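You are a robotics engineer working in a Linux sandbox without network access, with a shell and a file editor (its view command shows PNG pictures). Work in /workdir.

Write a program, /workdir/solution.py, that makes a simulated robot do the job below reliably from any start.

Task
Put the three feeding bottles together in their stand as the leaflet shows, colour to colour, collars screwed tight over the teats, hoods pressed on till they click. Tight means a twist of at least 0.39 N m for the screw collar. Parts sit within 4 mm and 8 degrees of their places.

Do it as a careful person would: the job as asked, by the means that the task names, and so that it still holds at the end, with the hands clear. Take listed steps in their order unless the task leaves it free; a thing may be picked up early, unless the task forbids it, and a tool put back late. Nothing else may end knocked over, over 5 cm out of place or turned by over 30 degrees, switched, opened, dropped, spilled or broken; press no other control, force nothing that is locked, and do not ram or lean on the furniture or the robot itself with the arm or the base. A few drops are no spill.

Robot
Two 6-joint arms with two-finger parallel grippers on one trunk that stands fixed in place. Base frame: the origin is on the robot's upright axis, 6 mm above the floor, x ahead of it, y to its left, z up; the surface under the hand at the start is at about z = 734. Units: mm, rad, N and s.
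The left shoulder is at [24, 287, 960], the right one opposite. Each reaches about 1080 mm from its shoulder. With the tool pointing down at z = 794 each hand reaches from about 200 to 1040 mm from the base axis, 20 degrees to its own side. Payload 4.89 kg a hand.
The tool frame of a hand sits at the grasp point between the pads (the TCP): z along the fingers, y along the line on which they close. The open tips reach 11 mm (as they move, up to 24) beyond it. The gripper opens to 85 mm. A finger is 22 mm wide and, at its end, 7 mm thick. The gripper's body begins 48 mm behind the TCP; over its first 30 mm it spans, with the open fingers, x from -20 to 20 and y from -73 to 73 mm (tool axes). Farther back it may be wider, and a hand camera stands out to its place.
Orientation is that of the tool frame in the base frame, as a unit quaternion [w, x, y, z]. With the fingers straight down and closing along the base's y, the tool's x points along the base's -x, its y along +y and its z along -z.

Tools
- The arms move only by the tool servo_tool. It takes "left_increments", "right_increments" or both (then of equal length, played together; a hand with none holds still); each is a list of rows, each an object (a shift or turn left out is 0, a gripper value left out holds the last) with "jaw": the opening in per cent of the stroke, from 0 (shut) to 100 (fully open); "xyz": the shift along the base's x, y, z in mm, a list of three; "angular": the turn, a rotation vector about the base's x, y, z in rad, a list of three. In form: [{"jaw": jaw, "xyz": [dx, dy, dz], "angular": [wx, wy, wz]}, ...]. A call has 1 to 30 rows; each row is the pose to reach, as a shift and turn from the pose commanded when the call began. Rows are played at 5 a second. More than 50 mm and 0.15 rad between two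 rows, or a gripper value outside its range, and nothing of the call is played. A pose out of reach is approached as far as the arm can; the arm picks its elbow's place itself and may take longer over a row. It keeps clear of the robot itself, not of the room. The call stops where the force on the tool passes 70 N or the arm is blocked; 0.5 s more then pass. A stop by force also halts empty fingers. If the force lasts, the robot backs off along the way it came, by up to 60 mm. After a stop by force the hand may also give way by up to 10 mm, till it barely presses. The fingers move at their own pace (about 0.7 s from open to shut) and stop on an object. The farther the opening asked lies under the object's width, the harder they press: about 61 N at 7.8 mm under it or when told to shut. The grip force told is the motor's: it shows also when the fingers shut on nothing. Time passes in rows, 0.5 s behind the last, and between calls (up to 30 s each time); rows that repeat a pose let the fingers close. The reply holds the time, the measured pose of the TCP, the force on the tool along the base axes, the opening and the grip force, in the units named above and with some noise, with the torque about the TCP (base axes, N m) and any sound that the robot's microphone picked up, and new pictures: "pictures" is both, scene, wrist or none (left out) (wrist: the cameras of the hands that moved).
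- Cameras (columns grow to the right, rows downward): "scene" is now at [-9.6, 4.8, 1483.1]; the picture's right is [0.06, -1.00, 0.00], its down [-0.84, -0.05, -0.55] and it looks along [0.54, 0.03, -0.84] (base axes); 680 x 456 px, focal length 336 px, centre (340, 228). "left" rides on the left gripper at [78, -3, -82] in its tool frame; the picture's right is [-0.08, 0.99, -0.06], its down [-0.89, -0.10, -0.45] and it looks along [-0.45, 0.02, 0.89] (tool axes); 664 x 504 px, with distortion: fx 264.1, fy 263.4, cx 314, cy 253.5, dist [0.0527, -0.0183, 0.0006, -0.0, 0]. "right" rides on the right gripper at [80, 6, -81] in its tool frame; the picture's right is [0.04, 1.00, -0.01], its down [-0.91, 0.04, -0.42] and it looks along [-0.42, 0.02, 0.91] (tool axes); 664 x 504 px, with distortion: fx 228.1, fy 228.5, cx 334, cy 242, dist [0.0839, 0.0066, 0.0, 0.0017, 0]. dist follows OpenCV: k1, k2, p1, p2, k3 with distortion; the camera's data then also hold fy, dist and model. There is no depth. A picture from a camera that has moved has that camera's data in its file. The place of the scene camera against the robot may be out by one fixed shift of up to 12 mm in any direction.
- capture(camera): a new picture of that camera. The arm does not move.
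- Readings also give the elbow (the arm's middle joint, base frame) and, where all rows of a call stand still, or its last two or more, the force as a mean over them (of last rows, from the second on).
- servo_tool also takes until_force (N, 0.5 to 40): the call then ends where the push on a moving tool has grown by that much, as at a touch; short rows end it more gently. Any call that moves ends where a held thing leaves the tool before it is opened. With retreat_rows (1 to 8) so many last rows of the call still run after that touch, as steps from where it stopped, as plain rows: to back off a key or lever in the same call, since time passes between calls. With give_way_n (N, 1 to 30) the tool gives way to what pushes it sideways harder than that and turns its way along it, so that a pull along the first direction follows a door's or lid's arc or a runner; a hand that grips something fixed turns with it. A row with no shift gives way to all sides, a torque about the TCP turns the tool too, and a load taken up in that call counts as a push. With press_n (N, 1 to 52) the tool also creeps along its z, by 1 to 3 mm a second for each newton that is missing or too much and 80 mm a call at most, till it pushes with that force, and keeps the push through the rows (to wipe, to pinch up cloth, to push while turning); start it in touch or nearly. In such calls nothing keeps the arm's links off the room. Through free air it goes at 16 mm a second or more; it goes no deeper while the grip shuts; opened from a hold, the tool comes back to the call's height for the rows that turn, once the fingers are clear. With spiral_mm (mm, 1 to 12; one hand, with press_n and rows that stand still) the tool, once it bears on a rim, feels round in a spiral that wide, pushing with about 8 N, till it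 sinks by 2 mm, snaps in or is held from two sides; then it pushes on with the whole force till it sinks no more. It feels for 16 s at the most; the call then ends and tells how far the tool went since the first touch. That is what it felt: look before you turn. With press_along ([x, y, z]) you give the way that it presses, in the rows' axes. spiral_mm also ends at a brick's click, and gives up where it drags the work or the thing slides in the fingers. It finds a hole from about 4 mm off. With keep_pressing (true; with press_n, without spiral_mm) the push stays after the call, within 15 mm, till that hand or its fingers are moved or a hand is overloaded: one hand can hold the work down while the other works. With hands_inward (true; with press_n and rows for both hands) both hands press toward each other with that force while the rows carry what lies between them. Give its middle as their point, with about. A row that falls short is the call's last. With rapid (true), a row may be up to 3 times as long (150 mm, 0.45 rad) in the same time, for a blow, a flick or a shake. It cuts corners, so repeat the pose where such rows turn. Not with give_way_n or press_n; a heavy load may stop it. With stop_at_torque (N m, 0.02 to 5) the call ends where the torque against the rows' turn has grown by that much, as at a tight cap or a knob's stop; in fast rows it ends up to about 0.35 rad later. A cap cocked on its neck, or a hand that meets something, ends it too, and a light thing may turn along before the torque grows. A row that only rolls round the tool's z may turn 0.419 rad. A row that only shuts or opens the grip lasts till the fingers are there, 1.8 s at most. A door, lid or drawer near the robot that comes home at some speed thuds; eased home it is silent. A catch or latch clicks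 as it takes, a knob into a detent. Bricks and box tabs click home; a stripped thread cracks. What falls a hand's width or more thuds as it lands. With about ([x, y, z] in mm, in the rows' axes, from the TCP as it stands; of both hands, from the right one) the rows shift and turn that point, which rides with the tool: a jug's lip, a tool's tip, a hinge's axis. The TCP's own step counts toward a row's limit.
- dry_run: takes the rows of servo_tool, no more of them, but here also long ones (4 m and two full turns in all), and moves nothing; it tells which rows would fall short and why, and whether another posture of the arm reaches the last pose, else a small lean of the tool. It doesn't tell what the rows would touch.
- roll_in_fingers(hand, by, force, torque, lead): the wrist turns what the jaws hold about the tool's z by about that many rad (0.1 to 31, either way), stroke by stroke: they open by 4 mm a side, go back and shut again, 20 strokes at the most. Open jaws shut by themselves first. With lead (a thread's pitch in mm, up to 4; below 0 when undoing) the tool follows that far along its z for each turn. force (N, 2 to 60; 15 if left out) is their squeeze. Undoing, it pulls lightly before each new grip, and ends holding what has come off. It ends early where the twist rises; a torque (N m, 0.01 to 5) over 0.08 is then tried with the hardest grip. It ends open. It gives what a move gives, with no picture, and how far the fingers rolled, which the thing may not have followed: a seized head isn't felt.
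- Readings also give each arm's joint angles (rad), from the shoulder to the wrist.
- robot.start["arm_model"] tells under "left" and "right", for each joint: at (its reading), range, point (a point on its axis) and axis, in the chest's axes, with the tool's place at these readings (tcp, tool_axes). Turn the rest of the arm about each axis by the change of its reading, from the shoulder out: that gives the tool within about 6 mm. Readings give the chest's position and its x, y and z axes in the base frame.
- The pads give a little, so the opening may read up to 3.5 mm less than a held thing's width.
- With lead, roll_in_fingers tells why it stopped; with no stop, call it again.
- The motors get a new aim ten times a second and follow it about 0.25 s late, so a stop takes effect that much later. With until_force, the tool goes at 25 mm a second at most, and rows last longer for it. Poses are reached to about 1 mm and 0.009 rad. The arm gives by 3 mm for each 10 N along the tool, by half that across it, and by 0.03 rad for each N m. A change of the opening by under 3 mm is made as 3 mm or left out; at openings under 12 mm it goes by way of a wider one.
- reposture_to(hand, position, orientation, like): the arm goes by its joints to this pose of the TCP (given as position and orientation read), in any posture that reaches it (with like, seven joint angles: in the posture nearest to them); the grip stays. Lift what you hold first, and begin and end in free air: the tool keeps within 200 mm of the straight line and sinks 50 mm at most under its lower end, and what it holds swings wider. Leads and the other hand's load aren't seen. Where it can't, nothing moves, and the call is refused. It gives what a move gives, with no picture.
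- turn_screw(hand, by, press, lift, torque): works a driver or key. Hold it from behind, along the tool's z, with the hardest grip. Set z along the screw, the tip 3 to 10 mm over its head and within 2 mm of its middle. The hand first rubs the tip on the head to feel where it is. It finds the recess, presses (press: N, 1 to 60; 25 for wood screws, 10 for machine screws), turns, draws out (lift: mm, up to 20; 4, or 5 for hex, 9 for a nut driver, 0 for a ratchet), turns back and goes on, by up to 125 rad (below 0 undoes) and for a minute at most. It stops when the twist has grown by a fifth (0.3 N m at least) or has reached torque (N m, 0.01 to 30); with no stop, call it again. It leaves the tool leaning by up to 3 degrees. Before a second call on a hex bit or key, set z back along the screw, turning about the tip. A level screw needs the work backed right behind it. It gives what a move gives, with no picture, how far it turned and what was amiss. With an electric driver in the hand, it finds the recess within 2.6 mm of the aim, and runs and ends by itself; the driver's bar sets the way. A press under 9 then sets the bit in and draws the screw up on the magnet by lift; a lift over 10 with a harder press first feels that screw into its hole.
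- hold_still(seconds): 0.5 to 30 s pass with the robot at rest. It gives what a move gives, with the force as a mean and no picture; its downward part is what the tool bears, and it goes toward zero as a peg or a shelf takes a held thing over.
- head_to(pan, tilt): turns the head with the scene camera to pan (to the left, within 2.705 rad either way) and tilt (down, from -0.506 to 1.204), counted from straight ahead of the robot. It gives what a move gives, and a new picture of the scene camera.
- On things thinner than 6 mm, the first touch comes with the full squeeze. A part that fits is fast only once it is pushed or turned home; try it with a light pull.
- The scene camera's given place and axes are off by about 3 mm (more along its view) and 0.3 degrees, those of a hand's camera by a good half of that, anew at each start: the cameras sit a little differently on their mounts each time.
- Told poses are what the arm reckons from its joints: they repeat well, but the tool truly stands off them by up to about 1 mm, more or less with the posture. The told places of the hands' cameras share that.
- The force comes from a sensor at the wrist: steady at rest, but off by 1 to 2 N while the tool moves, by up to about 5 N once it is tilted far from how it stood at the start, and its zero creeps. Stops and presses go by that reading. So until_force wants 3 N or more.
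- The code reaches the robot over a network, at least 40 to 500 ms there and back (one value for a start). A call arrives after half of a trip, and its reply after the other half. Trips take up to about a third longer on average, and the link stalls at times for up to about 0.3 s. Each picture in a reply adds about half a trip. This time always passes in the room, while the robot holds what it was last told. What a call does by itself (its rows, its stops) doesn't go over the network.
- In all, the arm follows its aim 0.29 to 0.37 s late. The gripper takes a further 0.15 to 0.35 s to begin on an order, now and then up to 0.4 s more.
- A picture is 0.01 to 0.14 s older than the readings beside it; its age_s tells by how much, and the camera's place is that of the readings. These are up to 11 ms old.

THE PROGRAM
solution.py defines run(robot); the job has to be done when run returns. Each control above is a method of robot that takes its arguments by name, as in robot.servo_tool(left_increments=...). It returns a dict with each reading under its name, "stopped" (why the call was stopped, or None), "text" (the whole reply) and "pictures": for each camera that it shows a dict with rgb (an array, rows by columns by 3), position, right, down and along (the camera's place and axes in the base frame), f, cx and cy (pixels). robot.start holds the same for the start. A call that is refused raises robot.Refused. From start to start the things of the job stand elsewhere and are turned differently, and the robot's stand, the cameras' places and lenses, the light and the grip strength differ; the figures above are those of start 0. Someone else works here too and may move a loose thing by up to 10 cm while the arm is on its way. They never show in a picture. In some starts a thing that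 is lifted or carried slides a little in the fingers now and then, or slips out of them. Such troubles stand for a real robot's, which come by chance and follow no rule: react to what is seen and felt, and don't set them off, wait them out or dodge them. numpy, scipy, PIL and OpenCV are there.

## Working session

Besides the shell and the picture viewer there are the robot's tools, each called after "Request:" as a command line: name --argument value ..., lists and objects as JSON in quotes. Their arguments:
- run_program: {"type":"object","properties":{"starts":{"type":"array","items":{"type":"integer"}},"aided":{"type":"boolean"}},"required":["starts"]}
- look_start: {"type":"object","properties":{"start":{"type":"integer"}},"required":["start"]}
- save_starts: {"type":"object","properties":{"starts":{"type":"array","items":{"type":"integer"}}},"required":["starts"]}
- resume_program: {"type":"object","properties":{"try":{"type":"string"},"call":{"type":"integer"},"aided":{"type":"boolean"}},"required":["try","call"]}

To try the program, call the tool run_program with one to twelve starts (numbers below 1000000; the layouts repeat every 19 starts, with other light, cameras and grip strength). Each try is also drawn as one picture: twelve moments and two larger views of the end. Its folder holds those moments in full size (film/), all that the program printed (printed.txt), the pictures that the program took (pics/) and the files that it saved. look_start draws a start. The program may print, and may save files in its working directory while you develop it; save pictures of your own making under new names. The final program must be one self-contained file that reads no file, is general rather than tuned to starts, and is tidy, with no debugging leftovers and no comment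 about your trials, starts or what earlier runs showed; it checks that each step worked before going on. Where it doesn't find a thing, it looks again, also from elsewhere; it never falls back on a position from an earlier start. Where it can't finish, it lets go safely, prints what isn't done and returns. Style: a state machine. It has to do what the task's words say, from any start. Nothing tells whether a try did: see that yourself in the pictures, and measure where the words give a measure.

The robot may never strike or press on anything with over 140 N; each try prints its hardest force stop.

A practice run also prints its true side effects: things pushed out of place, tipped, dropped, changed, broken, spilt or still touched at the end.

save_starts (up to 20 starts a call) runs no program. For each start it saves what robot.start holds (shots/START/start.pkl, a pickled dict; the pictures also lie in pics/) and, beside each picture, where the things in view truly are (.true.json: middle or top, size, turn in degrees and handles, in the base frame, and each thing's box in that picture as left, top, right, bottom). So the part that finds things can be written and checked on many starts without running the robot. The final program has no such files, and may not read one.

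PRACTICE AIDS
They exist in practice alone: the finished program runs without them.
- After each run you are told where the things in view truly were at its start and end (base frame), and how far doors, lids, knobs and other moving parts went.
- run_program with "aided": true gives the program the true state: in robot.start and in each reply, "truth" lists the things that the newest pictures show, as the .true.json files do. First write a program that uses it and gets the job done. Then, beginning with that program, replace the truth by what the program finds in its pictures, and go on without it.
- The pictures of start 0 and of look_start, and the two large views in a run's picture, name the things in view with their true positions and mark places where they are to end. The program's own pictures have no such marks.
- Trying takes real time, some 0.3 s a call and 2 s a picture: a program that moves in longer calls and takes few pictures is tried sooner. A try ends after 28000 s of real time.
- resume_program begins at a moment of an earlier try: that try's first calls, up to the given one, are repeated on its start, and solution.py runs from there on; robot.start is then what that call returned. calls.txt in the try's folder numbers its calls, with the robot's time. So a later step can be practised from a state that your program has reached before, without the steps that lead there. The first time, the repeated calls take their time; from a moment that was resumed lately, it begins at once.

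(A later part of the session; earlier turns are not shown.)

```bash
cd /workdir; for s in 2 11 16; do echo "#### $s"; grep -B9 'SETBACK' runs/015_start$s/log.txt | cut -c1-190; done
```

```text
#### 2
41 t99    . r 1 jaw  [ 670.9 -458.2 1024.6] F [-0.4  0.2 -0.2] Tz 0.01 g 65.2 0.2 j7 -0.278
42 t103    . r 15   [773.7  73.9 884.4] F [-0.3 -0.1 -0.5] Tz -0.02 g 65.2 0.1 j7 -0.075
43 t104    . r 1  {'pictures': 'wrist'} [774.1  73.1 885.4] F [-0.1  0.2 -0.3] Tz -0.01 g 65.2 0.2 j7 -0.075
44 t105    . r 3   [710.9  36.7 883.8] F [-0.5  0.2 -0.5] Tz 0.0 g 65.2 0.0 j7 -0.08
45 t106    . r 1  {'pictures': 'wrist'} [710.6  36.8 883.9] F [-0.5 -0.2 -0.1] Tz 0.0 g 65.2 0.0 j7 -0.08
45 t106 pose blue bottle [724.1  45.  779.8] tilt 0.0 ERR [-0.9 -0.  -1.2] truetilt 0 1.00
46 t108    . r 3   [724.   45.6 862.6] F [-1.1  0.2 -0.8] Tz 0.0 g 65.2 0.1 j7 -0.079
47 t110    . r 7  {'until_force': 6.0} [724.9  44.7 830.5] F [-0.7  0.2  0.1] Tz -0.01 g 65.2 0.0 j7 -0.08
48 t112    . r 1 jaw  [723.9  44.5 830.3] F [-0.3  0.3  0.7] Tz -0.01 g 0.0 50.8 j7 -0.079
48 t112 !! SETBACK the fingers missed the bottle
--
166 t336 pose blue collar [ 627.4 -267.4  746.2] tilt 0.0 ERR [-0.6 -0.4 -0.8] truetilt 0 0.97
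167 t338    . r 3   [ 627.5 -267.8  814.7] F [-1.3 -0.4 -0.4] Tz 0.0 g 64.3 0.0 j7 0.031
168 t341    . r 12  {'until_force': 6.0} [ 627.6 -266.9  757.6] F [-0.4  0.5  0. ] Tz 0.0 g 64.3 0.1 j7 0.03
169 t343    . r 1 jaw  [ 627.6 -266.8  757.8] F [-0.1  0.2 -0.3] Tz 0.01 g 50.8 91.1 j7 0.03
170 t344    . r 2   [ 627.2 -266.7  782.9] F [ 0.  0. -2.] Tz -0.01 g 50.8 90.9 j7 0.026
170 t344 == SEAT collar blue right
171 t347    . r 10   [ 799.6 -100.8  908.6] F [ 0.   0.9 -1.1] Tz -0.01 g 50.8 90.8 j7 -0.716
172 t348    . r 1  {'pictures': 'wrist'} [ 799.6 -100.9  908.3] F [-0.7  0.1 -1.4] Tz -0.02 g 50.8 90.3 j7 -0.716
172 t348 stand [ 760.9 -148.2  735.2] 0.82
172 t348 !! SETBACK the amber teat is not where it should be
--
217 t435    . l 1 jaw  [791.  -92.4 906.2] F [ 0.3  0.  -0.8] Tz 0.0 g 51.6 0.0 j7 -0.155
218 t437    . l 5   [ 696.1 -139.2  838.4] F [ 0.2 -0.6  0. ] Tz 0.02 g 51.6 0.1 j7 0.038
219 t438    . l 1  {'pictures': 'wrist'} [ 696.4 -139.1  838.6] F [ 0.3 -0.7 -0.2] Tz 0.01 g 51.6 0.2 j7 0.037
220 t439    . l 3   [ 634.  -102.8  838. ] F [ 0.5 -0.5 -0.7] Tz 0.01 g 51.6 0.0 j7 0.047
221 t440    . l 1  {'pictures': 'wrist'} [ 634.  -102.8  838.3] F [ 0.1 -0.9 -0.5] Tz 0.02 g 51.6 0.1 j7 0.047
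221 t440 pose amber teat [ 647.  -109.9  757. ] tilt 0.0 ERR [ 0.   0.1 -1. ] truetilt 0 1.00
222 t442    . l 3   [ 647.3 -110.   823.4] F [-0.3 -0.4  0.3] Tz 0.01 g 51.6 0.1 j7 0.045
223 t445    . l 12  {'until_force': 6.0} [ 646.5 -109.9  767.2] F [ 0.5 -0.2  0.3] Tz 0.01 g 51.6 0.0 j7 0.038
224 t447    . l 1 jaw  [ 646.4 -109.4  768.1] F [0.4 0.3 1.8] Tz 0.01 g 31.2 0.3 j7 0.038 stopped in row 1 (left hand): the held thing left the tool; the commanded pose is now the measured o
224 t447 !! SETBACK a part slipped out of the fingers
--
272 t546 pose blue collar [736.4  76.6 746.2] tilt 0.0 ERR [-0.6 -0.4 -0.8] truetilt 0 0.94
273 t548    . r 3   [736.5  77.1 814.3] F [-0.9 -0.5 -0.6] Tz 0.0 g 64.0 0.1 j7 -0.056
274 t550    . r 12  {'until_force': 6.0} [736.4  77.1 757.9] F [0.  0.3 0.2] Tz 0.0 g 64.0 0.2 j7 -0.056
275 t553    . r 1 jaw  [736.1  76.6 758.4] F [-0.4 -0.3 -0.1] Tz -0.01 g 50.0 89.2 j7 -0.049
276 t554    . r 2   [736.8  76.5 783.4] F [ 0.1  0.  -1.5] Tz 0.0 g 50.0 89.8 j7 -0.047
276 t554 == SEAT collar blue right
277 t556    . r 8   [ 798.5 -100.3  909. ] F [-0.8  0.9 -1.2] Tz 0.0 g 50.0 89.9 j7 -0.721
278 t557    . r 1  {'pictures': 'wrist'} [798.3 -99.9 908.7] F [-0.2  0.6 -0.9] Tz -0.01 g 50.0 89.9 j7 -0.719
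278 t557 stand [ 760.8 -148.2  735.2] 0.78
278 t557 !! SETBACK the amber teat is not where it should be
--
309 t625 pose blue collar [735.   75.8 746.2] tilt 0.0 ERR [-1.  -0.2 -0.8] truetilt 0 0.91
310 t626    . r 3   [735.2  75.5 813.1] F [-0.6  0.2 -0.7] Tz -0.01 g 63.6 0.0 j7 -0.056
311 t629    . r 11  {'until_force': 6.0} [735.4  75.6 758.8] F [-0.1  0.1 -0.2] Tz -0.01 g 63.6 0.2 j7 -0.047
312 t632    . r 1 jaw  [735.1  75.9 759.6] F [-0.4  0.6  2.7] Tz -0.01 g 50.0 90.4 j7 -0.045
313 t633    . r 2   [735.   75.9 783.7] F [ 0.1 -0.7 -1. ] Tz -0.03 g 50.0 90.2 j7 -0.047
313 t633 == SEAT collar blue right
314 t635    . r 8   [ 798.8 -100.7  910.9] F [ 0.2  0.7 -0.6] Tz 0.01 g 50.0 90.7 j7 -0.714
315 t636    . r 1  {'pictures': 'wrist'} [ 798.8 -100.6  910.6] F [ 0.2  0.5 -0.4] Tz 0.01 g 50.0 90.1 j7 -0.714
315 t636 stand [ 760.9 -148.3  735.2] 0.76
315 t636 !! SETBACK the amber teat is not where it should be
#### 11
138 t276    . r 11   [ 645.1 -345.   845.7] F [-0.2  0.7  0.4] Tz 0.0 g 50.8 0.0 j7 -0.105
139 t277    . r 1  {'pictures': 'wrist'} [ 645.1 -344.6  845.8] F [0.  0.2 0.1] Tz -0.01 g 50.8 0.0 j7 -0.103
140 t279    . r 3   [ 573.2 -344.4  845.8] F [ 0.2 -0.2 -0.2] Tz -0.01 g 50.8 0.1 j7 -0.117
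141 t280    . r 1  {'pictures': 'wrist'} [ 572.9 -344.3  846. ] F [ 0.4  0.  -0.1] Tz -0.02 g 50.8 0.1 j7 -0.117
141 t280 pose amber teat [ 588.4 -343.2  764.6] tilt 0.0 ERR [-0.6 -0.2 -0.4] truetilt 0 1.00
142 t282    . r 3   [ 587.9 -343.1  831.2] F [-0.1  0.3  0.4] Tz -0.01 g 50.8 0.1 j7 -0.106
143 t285    . r 12  {'until_force': 6.0} [ 588.4 -343.4  775.8] F [ 0.3 -0.1  0.7] Tz -0.01 g 50.8 0.0 j7 -0.112
144 t286    . r 1 jaw  [ 588.4 -343.5  775.8] F [ 0.2 -0.2  0.7] Tz -0.01 g 30.8 0.2 j7 -0.112
145 t289    . r 1 jaw  [ 588.3 -343.5  776.3] F [ 0.2 -0.2  0.9] Tz -0.02 g 22.8 29.6 j7 -0.112 stopped in row 1 (right hand): the held thing left the tool; the commanded pose is now the mea
145 t289 !! SETBACK a part slipped out of the fingers
#### 16
97 t211    . l 10   [ 482.3 -246.   842.7] F [-0.3  0.5 -0.1] Tz -0.01 g 52.4 0.0 j7 0.044
98 t212    . l 1  {'pictures': 'wrist'} [ 482.3 -245.6  842.7] F [0.  0.6 0.1] Tz 0.01 g 52.4 0.1 j7 0.044
99 t213    . l 3   [ 430.5 -193.3  842.5] F [ 0.   0.1 -0.2] Tz -0.01 g 52.4 0.0 j7 0.056
100 t214    . l 1  {'pictures': 'wrist'} [ 430.7 -193.6  842.5] F [ 0.2  0.3 -0.3] Tz 0.0 g 52.4 0.0 j7 0.058
100 t214 pose amber teat [ 441.9 -202.9  760.3] tilt 0.0 ERR [ 0.9  0.1 -0.7] truetilt 0 1.00
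101 t216    . l 3   [ 442.1 -203.8  826.7] F [ 0.   0.5 -0.6] Tz 0.0 g 52.4 0.0 j7 0.049
102 t220    . l 12  {'until_force': 6.0} [ 442.3 -202.8  771.1] F [ 0.5  0.6 -0.4] Tz 0.0 g 52.4 0.1 j7 0.045
103 t221    . l 1 jaw  [ 442.3 -202.8  771.2] F [ 0.6  0.3 -0.2] Tz 0.02 g 31.6 0.0 j7 0.045
104 t223    . l 1 jaw  [ 442.3 -202.7  770.6] F [ 0.3  0.7 -0.1] Tz 0.01 g 25.9 12.8 j7 0.045 stopped in row 1 (left hand): the held thing left the tool; the commanded pose is now the measur
104 t223 !! SETBACK a part slipped out of the fingers
```

```bash
cd /workdir && grep -v '    \. ' runs/015_start15/log.txt | grep -v ' found [a-z]' | cut -c1-150 | head -170
```

```text
0 t0 == FIND_STAND None None left
15 t32 calib right 0.95 [383.2   0.6 734.6] 0.927 [1.5 0.9 1. ] [([383.0, 1.0, 747.0], [734.0, 760.0], 0.925)]
27 t62 calib left 0.93 [383.2   0.1 734.6] 0.926 [ 0.7  1.1 -1.6] [([383.0, 1.0, 747.0], [734.0, 760.0], 0.925)]
27 t62 == SURVEY None None left
40 t88 found 12 of 12
40 t88 == PICK bottle pink left
46 t120 pose pink bottle [627.3 104.5 778.6] tilt 0.0 ERR [ 0.3 -0.5  0.6] truetilt 0 0.97
50 t127 == SEAT bottle pink left
52 t131 stand [383.6   0.4 734.6] 0.96
52 t131 inhand (array([-0.7, -0.3, -0.1]), 'pitch -0.5', 'ERR [-0.5 -0.7  1.1] truetilt 1', '1.00')
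55 t137 slid False 0.94 ERR [ 0.1 -0.7  0.9] truetilt 1
56 t142 lowered True [-0.4 -0.5  0.6] 
60 t147 locate pink bottle [373.7 -82.2 784.2] tilt 0.0 ERR [-0.3 -0.2  0.2] truetilt 0 shift [0.2 0.3 0. ] 0.96
60 t147 == PICK bottle green left
64 t155 pose green bottle [437.9 406.4 778.6] tilt 0.0 ERR [  8.9 -52.6   0.6] truetilt 0 0.43
67 t160 !! SETBACK the left hand met something on its way down
67 t160 == RECOVER bottle green left
68 t162 == INSPECT bottle green left
72 t171 stand [383.8   0.4 734.6] 0.98
72 t171 progress pink 1 -> 1 [0.2 0.2]
74 t173 stand [383.1   0.2 734.6] 0.95
74 t173 progress blue 0 -> 2 [-3.2  4.8]
76 t176 stand [382.8   0.5 734.6] 0.95
76 t176 progress green 0 -> 2 [-4.7  3.1]
76 t176 == SURVEY bottle green left
89 t200 found 7 of 7
89 t200 == PICK teat pink left
95 t225 pose amber teat [540.1  75.9 756.1] tilt 0.0 ERR [ 0.1 -0.1  0.1] truetilt 0 1.00
100 t235 == SEAT teat pink left
102 t238 stand [383.6   0.4 734.6] 0.98
102 t238 locate pink bottle [373.7 -82.2 784.2] tilt 0.0 ERR [-0.3 -0.2  0.2] truetilt 0 shift [0.2 0.2 0. ] 0.98
102 t238 inhand (array([-0.1, -0. , -0.3]), 'pitch 1.3', 'ERR [-0.1 -0.3  0.1] truetilt 0', '1.00')
105 t242 slid False 0.98 ERR [ 0.2 -0.4  0.1] truetilt 1
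106 t245 lowered True [ 0.2 -0.1 -0.1] 
110 t251 locate amber teat [373.8 -82.3 844.3] tilt 0.0 ERR [-0.2 -0.3  0.3] truetilt 0 shift [ 0.2 -0.   0. ] 0.92
110 t251 == PICK collar pink left
115 t258 pose pink collar [ 428.3 -312.9  745.4] tilt 0.0 ERR [ 0.3 -0.9  0.4] truetilt 0 0.93
119 t266 == SEAT collar pink left
121 t270 stand [383.5   0.4 734.6] 1.0
121 t270 locate amber teat [373.7 -82.3 844.3] tilt 0.0 ERR [-0.3 -0.3  0.3] truetilt 0 shift [0.3 0.2 0. ] 0.98
121 t270 inhand (array([ 0.1, -0.2, -0.5]), 'pitch -0.9', 'ERR [-0.1 -0.4  0.2] truetilt 1', '0.90')
124 t275 slid False 0.78 ERR [-0.8 -1.   0.2] truetilt 1
125 t278 lowered True [-0.1  0.2 -0.4] 
129 t283 locate pink collar [372.9 -81.3 834.8] tilt 0.0 ERR [-0.1 -0.3  0.8] truetilt 0 shift [-0.8  1.   0. ] 0.98
129 t283 == PICK collar blue left
133 t289 pose blue collar [ 548.6 -163.3  745.4] tilt 0.0 ERR [-0.4 -0.3  0.4] truetilt 0 0.88
137 t297 == SEAT collar blue left
139 t300 stand [382.7   0.4 734.6] 0.92
139 t300 !! SETBACK the amber teat is not where it should be
139 t300 == RECOVER collar blue left
139 t300 == INSPECT collar blue left
141 t304 == SET_DOWN collar blue left
148 t319 stand [383.7   0.2 734.6] 0.93
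148 t319 progress pink 3 -> 3 [-0.5  1.1]
150 t321 stand [383.3   0.  734.6] 0.92
150 t321 progress blue 2 -> 2 [-3.1  4.7]
152 t324 stand [382.7   0.5 734.6] 0.91
152 t324 progress green 2 -> 2 [-4.3  3.1]
152 t324 == SURVEY collar blue left
165 t348 found 5 of 5
165 t348 == PICK collar blue left
170 t366 pose blue collar [532.7  75.  745.4] tilt 0.0 ERR [-0.3 -0.   0.4] truetilt 0 0.99
174 t374 == SEAT collar blue left
176 t378 stand [383.2   0.4 734.6] 0.92
176 t378 locate amber teat [375.4   5.7 844.3] tilt 0.0 ERR [ 2.4 86.7  0.3] truetilt 0 shift [-3.1  5.   0. ] 0.67
176 t378 inhand (array([ 0. , -0.2, -0.5]), 'pitch -0.2', 'ERR [-0.7 -0.8  0.4] truetilt 0', '0.94')
179 t383 slid False 0.9 ERR [-0.6 -0.3 -1.3] truetilt 1
180 t386 lowered True [ 0.4 -0.2 -5.7] 
184 t391 !! SETBACK the blue collar is not where it should be
184 t391 == RECOVER collar blue left
185 t395 == INSPECT collar blue left
189 t406 stand [383.5   0.3 734.6] 0.94
189 t406 progress pink 3 -> 3 [-0.4  1.1]
191 t408 stand [383.2  -0.  734.6] 0.92
191 t408 progress blue 3 -> 0 None
193 t411 stand [382.6   0.5 734.6] 0.9
193 t411 progress green 2 -> 2 [-4.2  3. ]
193 t411 == SURVEY collar blue left
206 t436 found 7 of 7
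206 t436 == PICK bottle blue left
211 t460 pose blue bottle [448.6 243.5 778.6] tilt 0.0 ERR [-0.4 -0.5  0.6] truetilt 0 0.99
215 t467 == SEAT bottle blue left
217 t470 stand [383.2   0.2 734.6] 0.8
217 t470 inhand (array([-0.8, -0.2, -0.3]), 'pitch -0.3', 'ERR [ 0.5 -0.1  0.2] truetilt 0', '1.00')
220 t476 slid False 0.77 ERR [-0.3 -0.7  1.2] truetilt 0
222 t495 lowered False [-0.3  2.5 21.7] 
225 t499 stand [383.1   0.3 734.6] 0.86
225 t499 inhand (array([ 0.3,  0.2, -0. ]), 'pitch -0.4', 'ERR [-0.4 -0.7  0.7] truetilt 0', '1.00')
228 t505 slid False 0.77 ERR [ 0.1 -0.4  0.3] truetilt 1
230 t524 lowered False [ 0.5  2.9 21.5] 
233 t528 stand [383.    0.2 734.6] 0.87
233 t528 inhand (array([-0.2, -0.3,  0.6]), 'pitch -0.7', 'ERR [-0.2 -0.3 -0.1] truetilt 1', '1.00')
236 t533 slid False 0.77 ERR [ 0.  -0.6  0.3] truetilt 0
238 t553 lowered False [-0.7  2.3 21.1] 
241 t557 stand [383.2   0.1 734.6] 0.86
241 t557 inhand (array([-0.2, -0.1, -0.3]), 'pitch -0.8', 'ERR [-0.2 -1.   0.3] truetilt 0', '1.00')
244 t562 slid False 0.76 ERR [-0.9 -0.3  0.2] truetilt 0
246 t582 lowered False [-0.3  2.6 21.4] 
247 t584 == SET_DOWN bottle blue left
252 t594 == PICK bottle blue left
256 t599 pose blue bottle [533.3  75.6 778.6] tilt 0.0 ERR [ 0.3 -0.4  0.6] truetilt 0 0.99
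260 t607 == SEAT bottle blue left
262 t610 stand [383.5   0.2 734.6] 0.87
262 t610 inhand (array([-0.6, -0. , -0.2]), 'pitch -0.3', 'ERR [ 0.1 -0.9  0.6] truetilt 0', '0.99')
265 t616 slid False 0.77 ERR [ 0.2 -0.8  0.9] truetilt 0
267 t635 lowered False [ 0.9  2.  21.4] 
270 t639 stand [383.6  -0.  734.6] 0.86
270 t639 inhand (array([-0.5, -0.2, -0. ]), 'pitch -0.6', 'ERR [ 0.4 -0.9  1.1] truetilt 0', '1.00')
273 t644 slid False 0.77 ERR [-0.1 -1.2  0.5] truetilt 0
275 t664 lowered False [-0.3  2.8 21.5] 
278 t668 stand [383.6   0.1 734.6] 0.85
278 t668 inhand (array([0.2, 0.1, 0.1]), 'pitch -0.7', 'ERR [ 0.3 -0.1  0.3] truetilt 1', '0.99')
281 t673 slid False 0.75 ERR [ 0.2 -0.4  0.8] truetilt 0
283 t693 lowered False [-0.7  2.5 21.4] 
286 t697 stand [383.6   0.1 734.6] 0.86
286 t697 inhand (array([-0.3, -0.1,  0.1]), 'pitch -0.7', 'ERR [-0.1 -0.5  0.6] truetilt 1', '1.00')
289 t702 slid False 0.77 ERR [-0.4 -0.2  1. ] truetilt 0
291 t722 lowered False [-0.   2.7 21.5] 
292 t723 == SET_DOWN bottle blue left
297 t734 == PICK bottle blue left
301 t739 pose blue bottle [534.3  75.  778.6] tilt 0.0 ERR [ 0.3 -0.   0.6] truetilt 0 1.00
305 t746 == SEAT bottle blue left
307 t750 stand [383.7   0.2 734.6] 0.86
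307 t750 inhand (array([-0.5, -0.2, -0.1]), 'pitch -0.4', 'ERR [-0.3 -0.6  0.2] truetilt 0', '0.97')
310 t755 slid False 0.76 ERR [ 0.3 -0.7 -0. ] truetilt 1
312 t774 lowered False [ 0.2  3.3 21.5] 
315 t779 stand [383.8   0.1 734.6] 0.86
315 t779 inhand (array([-0.3,  0. ,  0. ]), 'pitch -0.6', 'ERR [-0.4 -0.6  0.6] truetilt 0', '0.98')
318 t784 slid False 0.76 ERR [-0.2 -0.3  0.5] truetilt 0
320 t803 lowered False [ 0.3  2.2 21.3] 
323 t808 stand [383.9   0.2 734.6] 0.86
323 t808 inhand (array([-0.1,  0.1, -0.2]), 'pitch -0.7', 'ERR [ 0.2 -1.   0.5] truetilt 0', '0.99')
326 t813 slid False 0.76 ERR [ 0.2 -0.3  0.5] truetilt 0
328 t832 lowered False [-0.4  2.8 21.4] 
331 t836 stand [384.   -0.  734.6] 0.86
331 t836 inhand (array([-0.5, -0. ,  0. ]), 'pitch -0.8', 'ERR [ 0.2 -0.3  0.9] truetilt 0', '0.97')
334 t842 slid False 0.77 ERR [ 0.6 -1.2  0.6] truetilt 1
336 t861 lowered False [ 0.   3.  21.3] 
337 t863 == SET_DOWN bottle blue left
342 t874 == PICK bottle blue left
346 t878 pose blue bottle [532.8  74.9 778.6] tilt 0.0 ERR [-0.2 -0.1  0.6] truetilt 0 1.00
350 t886 == SEAT bottle blue left
352 t889 stand [384.1  -0.1 734.6] 0.86
352 t889 inhand (array([-0.8, -0.3, -0. ]), 'pitch -0.4', 'ERR [-0.4 -0.5  0.7] truetilt 0', '0.98')
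355 t894 slid False 0.77 ERR [-0.3 -0.5  0.8] truetilt 0
357 t914 lowered False [ 0.2  2.9 21.3] 
360 t918 stand [384.    0.1 734.6] 0.86
360 t918 inhand (array([ 0. ,  0. , -0.2]), 'pitch -0.5', 'ERR [-0.1 -1.   0.7] truetilt 0', '0.98')
363 t923 slid False 0.76 ERR [-0.5 -0.4  0.8] truetilt 1
365 t943 lowered False [ 0.5  2.7 21.4] 
368 t947 stand [384.1   0.2 734.6] 0.87
368 t947 inhand (array([ 0.1,  0.1, -0.1]), 'pitch -0.6', 'ERR [-0.6 -0.2  0.3] truetilt 0', '0.98')
371 t952 slid False 0.77 ERR [-0.6 -0.4  0.7] truetilt 0
373 t972 lowered False [ 0.3  3.2 21.6] 
376 t976 stand [384.5   0.4 734.6] 0.86
376 t976 inhand (array([-0.1,  0.3,  0.1]), 'pitch -0.7', 'ERR [0.  0.  0.6] truetilt 0', '0.99')
379 t981 slid False 0.77 ERR [ 0.1 -0.4  0.4] truetilt 0
381 t1001 lowered False [-0.1  2.7 21.7] 
382 t1002 == SET_DOWN bottle blue left
387 t1013 == PICK bottle blue left
391 t1018 pose blue bottle [533.5  74.5 778.6] tilt 0.0 ERR [-0.5 -0.5  0.6] truetilt 0 1.00
395 t1025 == SEAT bottle blue left
397 t1028 stand [384.3   0.  734.6] 0.86
397 t1028 inhand (array([-0.6,  0. , -0.4]), 'pitch -0.1', 'ERR [-0.6 -0.8  0.4] truetilt 0', '0.99')
400 t1033 slid False 0.76 ERR [-0.2  0.1  0.1] truetilt 0
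402 t1053 lowered False [-0.6  2.7 21.7] 
405 t1057 stand [384.5   0.2 734.6] 0.86
405 t1057 inhand (array([-0.1, -0.1,  0.1]), 'pitch -0.2', 'ERR [ 0.2 -0.5  0.4] truetilt 0', '0.98')
408 t1062 slid False 0.76 ERR [ 0.  -0.2  0.6] truetilt 1
410 t1082 lowered False [-0.1  2.5 21.6] 
```

```bash
cd /workdir && wc -l src/* && cat src/00_head* src/10_hand* src/20_view*
```

```text
   85 src/00_head.py
  107 src/10_hand.py
  190 src/20_view.py
  119 src/25_stand.py
   38 src/27_leaflet.py
   70 src/30_shape.py
  192 src/35_part.py
  110 src/40_arm.py
  101 src/45_grasp.py
  165 src/50_bench.py
  485 src/60_job.py
 1662 total
"""Assemble three feeding bottles in their stand with two arms.

The job runs as a state machine (class Job). In the leaflet's order it sets the bottles
into their wells, lays the teats on, screws the collars down, tightens each one while the
other hand holds the bottle, and presses the hoods on. Units: mm, rad, N and N m.
"""
from collections import Counter
from dataclasses import dataclass, field, replace
from enum import Enum, auto
from itertools import product, takewhile

import cv2
import numpy as np
from scipy.spatial.transform import Rotation

UP = np.array([0.0, 0.0, 1.0])
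TABLE_GUESS = 740.0
FULL_GAP = 85.0

# Hues in degrees, once the grey of the room is balanced out.
HUES = {"pink": -8.0, "blue": -152.0, "green": 118.0, "amber": 34.0}
COLOURS = ("pink", "blue", "green")

# The stand at scale 1, in its own frame. The scale of the set is measured.
STAND_HALF = np.array([140.0, 46.0])
STAND_HEIGHT = 28.0
WELL_X = {"pink": -90.0, "blue": 0.0, "green": 90.0}
WELL_Y, WELL_RADIUS = 5.0, 28.3
DOT_Y, DOT_RADIUS = -35.5, 7.0

# The tilts, in degrees, at which each kind of part can come to rest.
RESTING_TILTS = {"bottle": (0, 90, 180), "teat": (0, 52, 113), "collar": (0, 90, 180), "hood": (0, 90, 180)}

# The leaflet's steps, and at scale 1 how high over the table each one leaves a part's foot.
STEPS = ("bottle", "teat", "collar", "tighten", "hood", "click")
FOOT_HEIGHT = {"bottle": 6.0, "teat": 95.3, "collar": 96.5, "tighten": 89.7, "hood": 108.5, "click": 107.0}
PART_OF = {"tighten": "collar", "click": "hood"}

PITCH_RANGE = np.radians([-62.0, 40.0])

# Ways to hold a bottle from the side: the hand's pitch in degrees, and at scale 1 its height over the table.
HOLDS = ((-74, 53), (-68, 53), (-62, 53), (56, 54), (62, 58), (62, 64), (66, 64))
THREAD_PITCH, MOST_TURN = 3.0, 22.0
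TIGHT, TIGHT_ENOUGH = 0.65, 0.47


class Setback(Exception):
    """A step did not go as planned."""


def unit(v):
    return v / np.maximum(np.linalg.norm(v, axis=-1, keepdims=True), 1e-9)


def heading(angle):
    """The level unit vector, or vectors, at this angle from the x axis."""
    return np.stack([np.cos(angle), np.sin(angle), np.zeros_like(angle)], axis=-1)


def wrap(angle):
    return (angle + np.pi) % (2 * np.pi) - np.pi


def at_height(point, z):
    return np.array([point[0], point[1], z])


def level_distance(a, b):
    return float(np.hypot(a[0] - b[0], a[1] - b[1]))


def on_table(point):
    """Whether a point lies in the area ahead of the robot where things are looked for."""
    return 180 < point[0] < 1050 and abs(point[1]) < 780


def box_distance(beyond):
    """The signed distance from a box, given how far a point lies beyond each pair of its faces."""
    return np.linalg.norm(np.maximum(beyond, 0), axis=-1) + np.minimum(beyond.max(axis=-1), 0)


def first(items):
    return items[0]


# ---------------------------------------------------------------- the robot's geometry

def finger_reach(gap):
    """How far the fingertips stand beyond the TCP at this opening."""
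    return np.sqrt(57.15 ** 2 - (gap / 2 - 5) ** 2) - 32.3


@dataclass(eq=False)
class Hand:
    """A pose of a gripper: the TCP, the tool's axes as rows, and the opening."""
    position: np.ndarray
    axes: np.ndarray
    gap: float

    @classmethod
    def at(cls, position, yaw, pitch=0.0, gap=FULL_GAP):
        """Fingers down, closing on the level, the camera facing along yaw. pitch swings the tips that way."""
        ahead, c, s = heading(yaw), np.cos(pitch), np.sin(pitch)
        axes = [-c * ahead - s * UP, heading(yaw + np.pi / 2), s * ahead - c * UP]
        return cls(np.array(position, float), np.array(axes), gap)

    @property
    def yaw(self):
        return float(np.arctan2(-self.axes[1, 0], self.axes[1, 1]))

    @property
    def pitch(self):
        return float(np.arctan2(-self.axes[0, 2], -self.axes[2, 2]))

    def shifted(self, shift):
        return replace(self, position=self.position + shift)

    def turned(self, angle):
        return Hand.at(self.position, self.yaw + angle, self.pitch, self.gap)

    def to_local(self, points):
        return (points - self.position) @ self.axes.T

    def to_base(self, local):
        return self.position + local @ self.axes

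    def spheres(self):
        """Spheres, as rows of centre and radius, that wrap the fingers, the body and the boxes on it."""
        half, tip = self.gap / 2, finger_reach(self.gap)
        finger = [(x * side, half + y, tip - back, radius) for side in (1, -1)
                  for x, y, back, radius in ((6, 3, 5, 5.5), (5, 6, 20, 8), (8, 7, 45, 10), (5, 23, 50, 10))]
        one_half = np.array(finger + [(0, half + 10, tip - 33, 13), (0, half / 2 + 37, tip / 2 - 64, 14),
                                      (0, 57, -80, 14), (0, 22, -72, 22), (-43, 6, -93, 17), (-43, 6, -109, 17)])
        middle = [(0, 0, -66, 21), (0, 0, -112, 40), (0, 0, -148, 42), (0, 0, -190, 42), (84, 0, -98, 20)]
        local = np.vstack([one_half, one_half * [1, -1, 1, 1], middle])
        return np.column_stack([self.to_base(local[:, :3]), local[:, 3]])


class Linkage:
    """The geometry of one arm, with its elbow up and its wrist as it starts."""
    UPPER_ARM, FOREARM, OFFSET, WRIST, TOOL = 425.0, 392.0, 134.0, 100.0, 242.0
    SPAN = (135.0, 811.0)
    ROLL = 2.95

    def __init__(self, base):
        self.base = base
        self.inwards = -np.sign(base[1])

    def azimuth(self, hand):
        """The direction in which the arm extends. It is also the yaw in the middle of the wrist's range."""
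        x, y, _ = hand.position - self.TOOL * hand.axes[2] - self.base
        return float(np.arctan2(y, x) - self.inwards * np.arcsin(self.OFFSET / max(np.hypot(x, y), self.OFFSET)))

    def unwound_yaw(self, hand):
        return self.azimuth(hand) + wrap(hand.yaw - self.azimuth(hand))

    def wrist(self, hand):
        """The wrist's place in the arm's plane, that plane's normal, and the wrist's middle axis."""
        aside = heading(self.azimuth(hand) + np.pi / 2)
        back = unit(np.cross(aside, hand.axes[2]))
        aside *= self.inwards
        return hand.position - self.TOOL * hand.axes[2] + self.WRIST * back - self.OFFSET * aside, aside, back

    def slack(self, hand):
        """Roughly how many mm a pose lies within the arm's reach; negative beyond it."""
        wrist, aside, back = self.wrist(hand)
        span = np.linalg.norm(wrist - self.base)
        ahead = (wrist - self.base) @ heading(self.azimuth(hand))
        roll = np.arccos(np.clip(hand.axes[0] @ back, -1, 1))
        bend = np.arccos(min(abs(hand.axes[2] @ aside), 1.0))
        return float(min(self.SPAN[1] - span, span - self.SPAN[0], ahead - 90,
                         300 * (self.ROLL - roll), 300 * (bend - 0.3)))

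    def spheres(self, hand):
        """Spheres that wrap the forearm, the wrist and the hand."""
        wrist, aside, back = self.wrist(hand)
        span, along = np.linalg.norm(wrist - self.base), unit(wrist - self.base)
        foot = (self.UPPER_ARM ** 2 - self.FOREARM ** 2 + span ** 2) / (2 * span)
        rise = np.sqrt(max(self.UPPER_ARM ** 2 - foot ** 2, 0.0))
        elbow = self.base + foot * along + rise * unit(UP - along[2] * along)
        bend = wrist + self.OFFSET * aside
        centres = np.vstack([np.linspace(elbow, wrist, 10), wrist + np.outer([-15, 35, 85], aside),
                             bend + np.outer([20, -20, -60, -100], back),
                             hand.position - (self.TOOL + 22) * hand.axes[2]])
        return np.vstack([np.column_stack([centres, np.full(len(centres), 47.0)]), hand.spheres()])


def gap_between(spheres, others):
    apart = np.linalg.norm(spheres[:, None, :3] - others[None, :, :3], axis=-1)
    return float((apart - spheres[:, None, 3] - others[None, :, 3]).min())




# ---------------------------------------------------------------- pictures

class View:
    """A picture with its camera's model, and with the hand that the camera rides on, if any."""

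    def __init__(self, picture, hand=None, mount_error=np.zeros(6)):
        self.hand = hand
        self.told_position = np.array(picture["position"], float)
        self.told_axes = np.array([picture[k] for k in ("right", "down", "along")], float)
        self.position, self.axes = self.mounted(mount_error)
        self.focal = np.array([picture["f"], picture.get("fy", picture["f"])], float)
        self.centre = np.array([picture["cx"], picture["cy"]], float)
        self.distortion = np.array(picture.get("dist", np.zeros(5)), float)
        rgb = cv2.GaussianBlur(np.asarray(picture["rgb"], np.float32), (0, 0), 0.7)
        red, green, blue = cv2.split(rgb / self.grey_of(rgb))
        self.size = np.array(red.shape[::-1])
        self.light = (red + green + blue) / 3
        self.chroma = (red - (green + blue) / 2, (green - blue) * np.float32(0.866))
        self.channels = {"light": self.light, "dark": -self.light}
        self.tints = {}

    @staticmethod
    def grey_of(rgb):
        """The colour cast, taken from the commonest of the dull colours."""
        pixels = rgb[::4, ::4].reshape(-1, 3)
        level = pixels.mean(axis=1)
        usable = (level > 35) & (pixels.max(axis=1) < 245)
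        if not usable.any():
            return np.ones(3, np.float32)
        casts = pixels[usable] / level[usable, None]
        grey = np.median(casts, axis=0)
        for _ in range(4):
            spread = np.abs(casts - grey).sum(axis=1)
            grey = np.median(casts[spread <= np.quantile(spread, 0.6)], axis=0)
        return grey

    def mounted(self, error):
        """The camera's place and axes, given a shift and a turn in its own axes."""
        return (self.told_position + error[:3] @ self.told_axes,
                Rotation.from_rotvec(error[3:]).as_matrix().T @ self.told_axes)

    def project(self, points, mount_error=None):
        position, axes = (self.position, self.axes) if mount_error is None else self.mounted(mount_error)
        local = (points - position) @ axes.T
        depth = np.maximum(local[..., 2], 0.45 * np.hypot(local[..., 0], local[..., 1]) + 1e-6)
        x, y = local[..., 0] / depth, local[..., 1] / depth
        k1, k2, p1, p2, k3 = self.distortion
        r2 = x * x + y * y
        gain = np.where(depth > local[..., 2], 2.0, 1 + r2 * (k1 + r2 * (k2 + r2 * k3)))
        bent = np.stack([x * gain + 2 * p1 * x * y + p2 * (r2 + 2 * x * x),
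                         y * gain + 2 * p2 * x * y + p1 * (r2 + 2 * y * y)], axis=-1)
        return bent * self.focal + self.centre

    def on_level(self, pixel, z):
        """The point at height z that shows at this pixel."""
        plain = ((np.asarray(pixel, float) - self.centre) / self.focal).reshape(1, 1, 2)
        ray = np.append(cv2.undistortPoints(plain, np.eye(3), self.distortion), 1.0) @ self.axes
        return self.position + ray * (z - self.position[2]) / min(ray[2], -1e-3)

    def shows(self, pixels, margin=2.0):
        return ((pixels >= margin) & (pixels <= self.size - 1 - margin)).all(axis=-1)

    def hides(self, points):
        """Which of the points lie behind the camera's own gripper."""
        hidden = np.zeros(points.shape[:-1], bool)
        if self.hand is not None:
            eye, local = self.hand.to_local(self.position), self.hand.to_local(points)
            for x in (19.0, 11.0, 4.0, -4.0, -11.0):
                share = (eye[0] - x) / np.maximum(eye[0] - local[..., 0], 1e-6)
                _, y, z = np.moveaxis(eye + share[..., None] * (local - eye), -1, 0)
                out, back = np.abs(y) - self.hand.gap / 2, finger_reach(self.hand.gap) - z
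                finger = (back > (-2 if x < 12 else 32)) & (out > -1.5) & (out < 10 + 0.55 * back)
                hidden |= (share < 1) & (finger | (z < -50) & (out < 35))
        return hidden

    def sees(self, points):
        return self.shows(self.project(points)) & ~self.hides(points)

    def pixels_per_mm(self, point):
        return self.focal[0] / max((point - self.position) @ self.axes[2], 20.0)

    def channel(self, name):
        """Brightness, darkness, or the strength of one of the hues."""
        if name not in self.channels:
            c, s = np.float32(heading(np.radians(HUES[name]))[:2])
            a, b = self.chroma
            self.channels[name] = np.maximum(a * c + b * s - np.abs(b * c - a * s), -4)
        return self.channels[name]

    def tint(self, colour):
        """From 0 to 1, how plainly each pixel has this colour and no other."""
        if colour not in self.tints:
            strength = self.channel(colour)
            strongest = strength >= np.max([self.channel(other) for other in HUES], axis=0)
            full = 0.45 if colour == "amber" else 0.22
            self.tints[colour] = np.clip(1.25 * strength * strongest / (self.light + 15) / full - 0.25, 0, 1)
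        return self.tints[colour]

    def blobs(self, colour, z):
        """The middle pixels of the patches of this colour that could be a part at height z."""
        _, _, stats, middles = cv2.connectedComponentsWithStats(np.uint8(self.tint(colour) > 0.45))
        return [middle for middle, area in zip(middles[1:], stats[1:, cv2.CC_STAT_AREA])
                if area > 15 and 60 < area / self.pixels_per_mm(self.on_level(middle, z)) ** 2 < 12000]

    def sample(self, image, pixels, outside=0.0):
        pixels = np.asarray(pixels, np.float32)
        grid = pixels.reshape(len(pixels), -1, 2)
        values = cv2.remap(image, grid, None, cv2.INTER_LINEAR, borderValue=float(outside))
        return values.reshape(pixels.shape[:-1])

    def find_edges(self, channel, pixels, normals, reach):
        """Along each normal, how far off the channel falls most steeply, and how steeply."""
        steps = np.arange(-np.ceil(reach) - 1.5, np.ceil(reach) + 1.6, 0.5)
        lines = pixels[:, None] + steps[:, None] * normals[:, None]
        aside = normals[:, None, ::-1] * [1, -1]
        profile = sum(self.sample(self.channel(channel), lines + k * aside) for k in (-1, 0, 1)) / 3
        fall, steps = (profile[:, :-4] - profile[:, 4:]) / 2, steps[2:-2]
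        before, middle, after = fall[:, :-2], fall[:, 1:-1], fall[:, 2:]
        peaks = np.where((middle >= before) & (middle > after), middle, 0.0)
        best = np.argmax(peaks * (1 - 0.5 * (steps[1:-1] / steps[-1]) ** 2), axis=1)
        before, middle, after = (v[np.arange(len(best)), best] for v in (before, peaks, after))
        shift = np.clip(0.25 * (after - before) / np.maximum(2 * middle - before - after, 1e-3), -0.25, 0.25)
        whole = self.shows(lines[:, 0]) & self.shows(lines[:, -1])
        return steps[best + 1] + shift, np.where(whole, middle, 0.0)


def correlate(image, pattern, window):
    """The normalised correlation with a pattern, within its window, at each place in an image."""
    image, window = np.float32(image), np.float32(window)
    pattern = np.float32(window * (pattern - (pattern * window).sum() / window.sum()))
    match, total, squares = (cv2.matchTemplate(a, b, cv2.TM_CCORR)
                             for a, b in ((image, pattern), (image, window), (image ** 2, window)))
    variance = squares - total ** 2 / window.sum() + 0.01 * window.sum()
    return match / np.sqrt(variance * (pattern ** 2).sum() + 1e-6)


@dataclass
class Outline:
    """Edge points of a model, in its own frame, across which a channel falls off outwards."""
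    channel: str
    points: np.ndarray
    tangents: np.ndarray
    outwards: np.ndarray
    steepness: float


def fit_outlines(model, views, start, spread, reaches):
    """Move a model's parameters until its outlines lie on the edges in the pictures.

    spread tells how far each parameter may stray from start (0 holds it), and reaches how
    many pixels away edges are sought in each round. Blur may swell or shrink the outlines
    by about the model's HALO, in pixels. Returns the parameters and the share of the
    outlines in view that ended on an edge.
    """
    values, spread = np.array(start, float), np.asarray(spread, float)
    free = np.flatnonzero(spread)
    share = 0.0
    for reach in reaches:
        slopes, offsets, weights, in_view = [], [], [], 0
        for view in views:
            for line in model.outlines(values, view):
                if len(line.points) == 0:
                    continue
                pixels = model.project(values, view, line.points)
                along = model.project(values, view, line.points + 0.1 * line.tangents) - pixels
                out = model.project(values, view, line.points + 0.1 * line.outwards) - pixels
                normals = unit(along[:, ::-1] * [1, -1])
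                normals *= np.sign((normals * out).sum(axis=1, keepdims=True))
                offset, steepness = view.find_edges(line.channel, pixels, normals, reach)
                nudged = [model.project(values + 1e-3 * spread * (np.arange(len(values)) == k), view, line.points)
                          for k in free]
                slopes.append(np.stack([((moved - pixels) * normals).sum(axis=1) / 1e-3 for moved in nudged], axis=1))
                offsets.append(offset)
                weights.append(np.clip(steepness / line.steepness - 0.5, 0.0, 1.0))
                in_view += view.shows(pixels, reach + 4).sum()
        if in_view < 8:
            return values, 0.0
        offsets, weights = np.concatenate(offsets), np.concatenate(weights)
        slopes = np.column_stack([np.vstack(slopes), np.full(len(offsets), model.HALO)])
        strayed = np.append((values - start)[free] / spread[free], 0.0)
        step = np.zeros(len(strayed))
        for width in np.geomspace(reach, max(reach / 4, 0.5), 5):
            robust = weights / (1 + ((offsets - slopes @ step) / width) ** 2) ** 2
            step = np.linalg.solve((slopes.T * robust) @ slopes + np.eye(len(step)),
                                   (slopes.T * robust) @ offsets - strayed)
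        values[free] += step[:-1] * spread[free]
        share = ((weights > 0.1) & (np.abs(offsets - slopes @ step) < 1.0)).sum() / in_view
    return values, min(float(share), 1.0)
```

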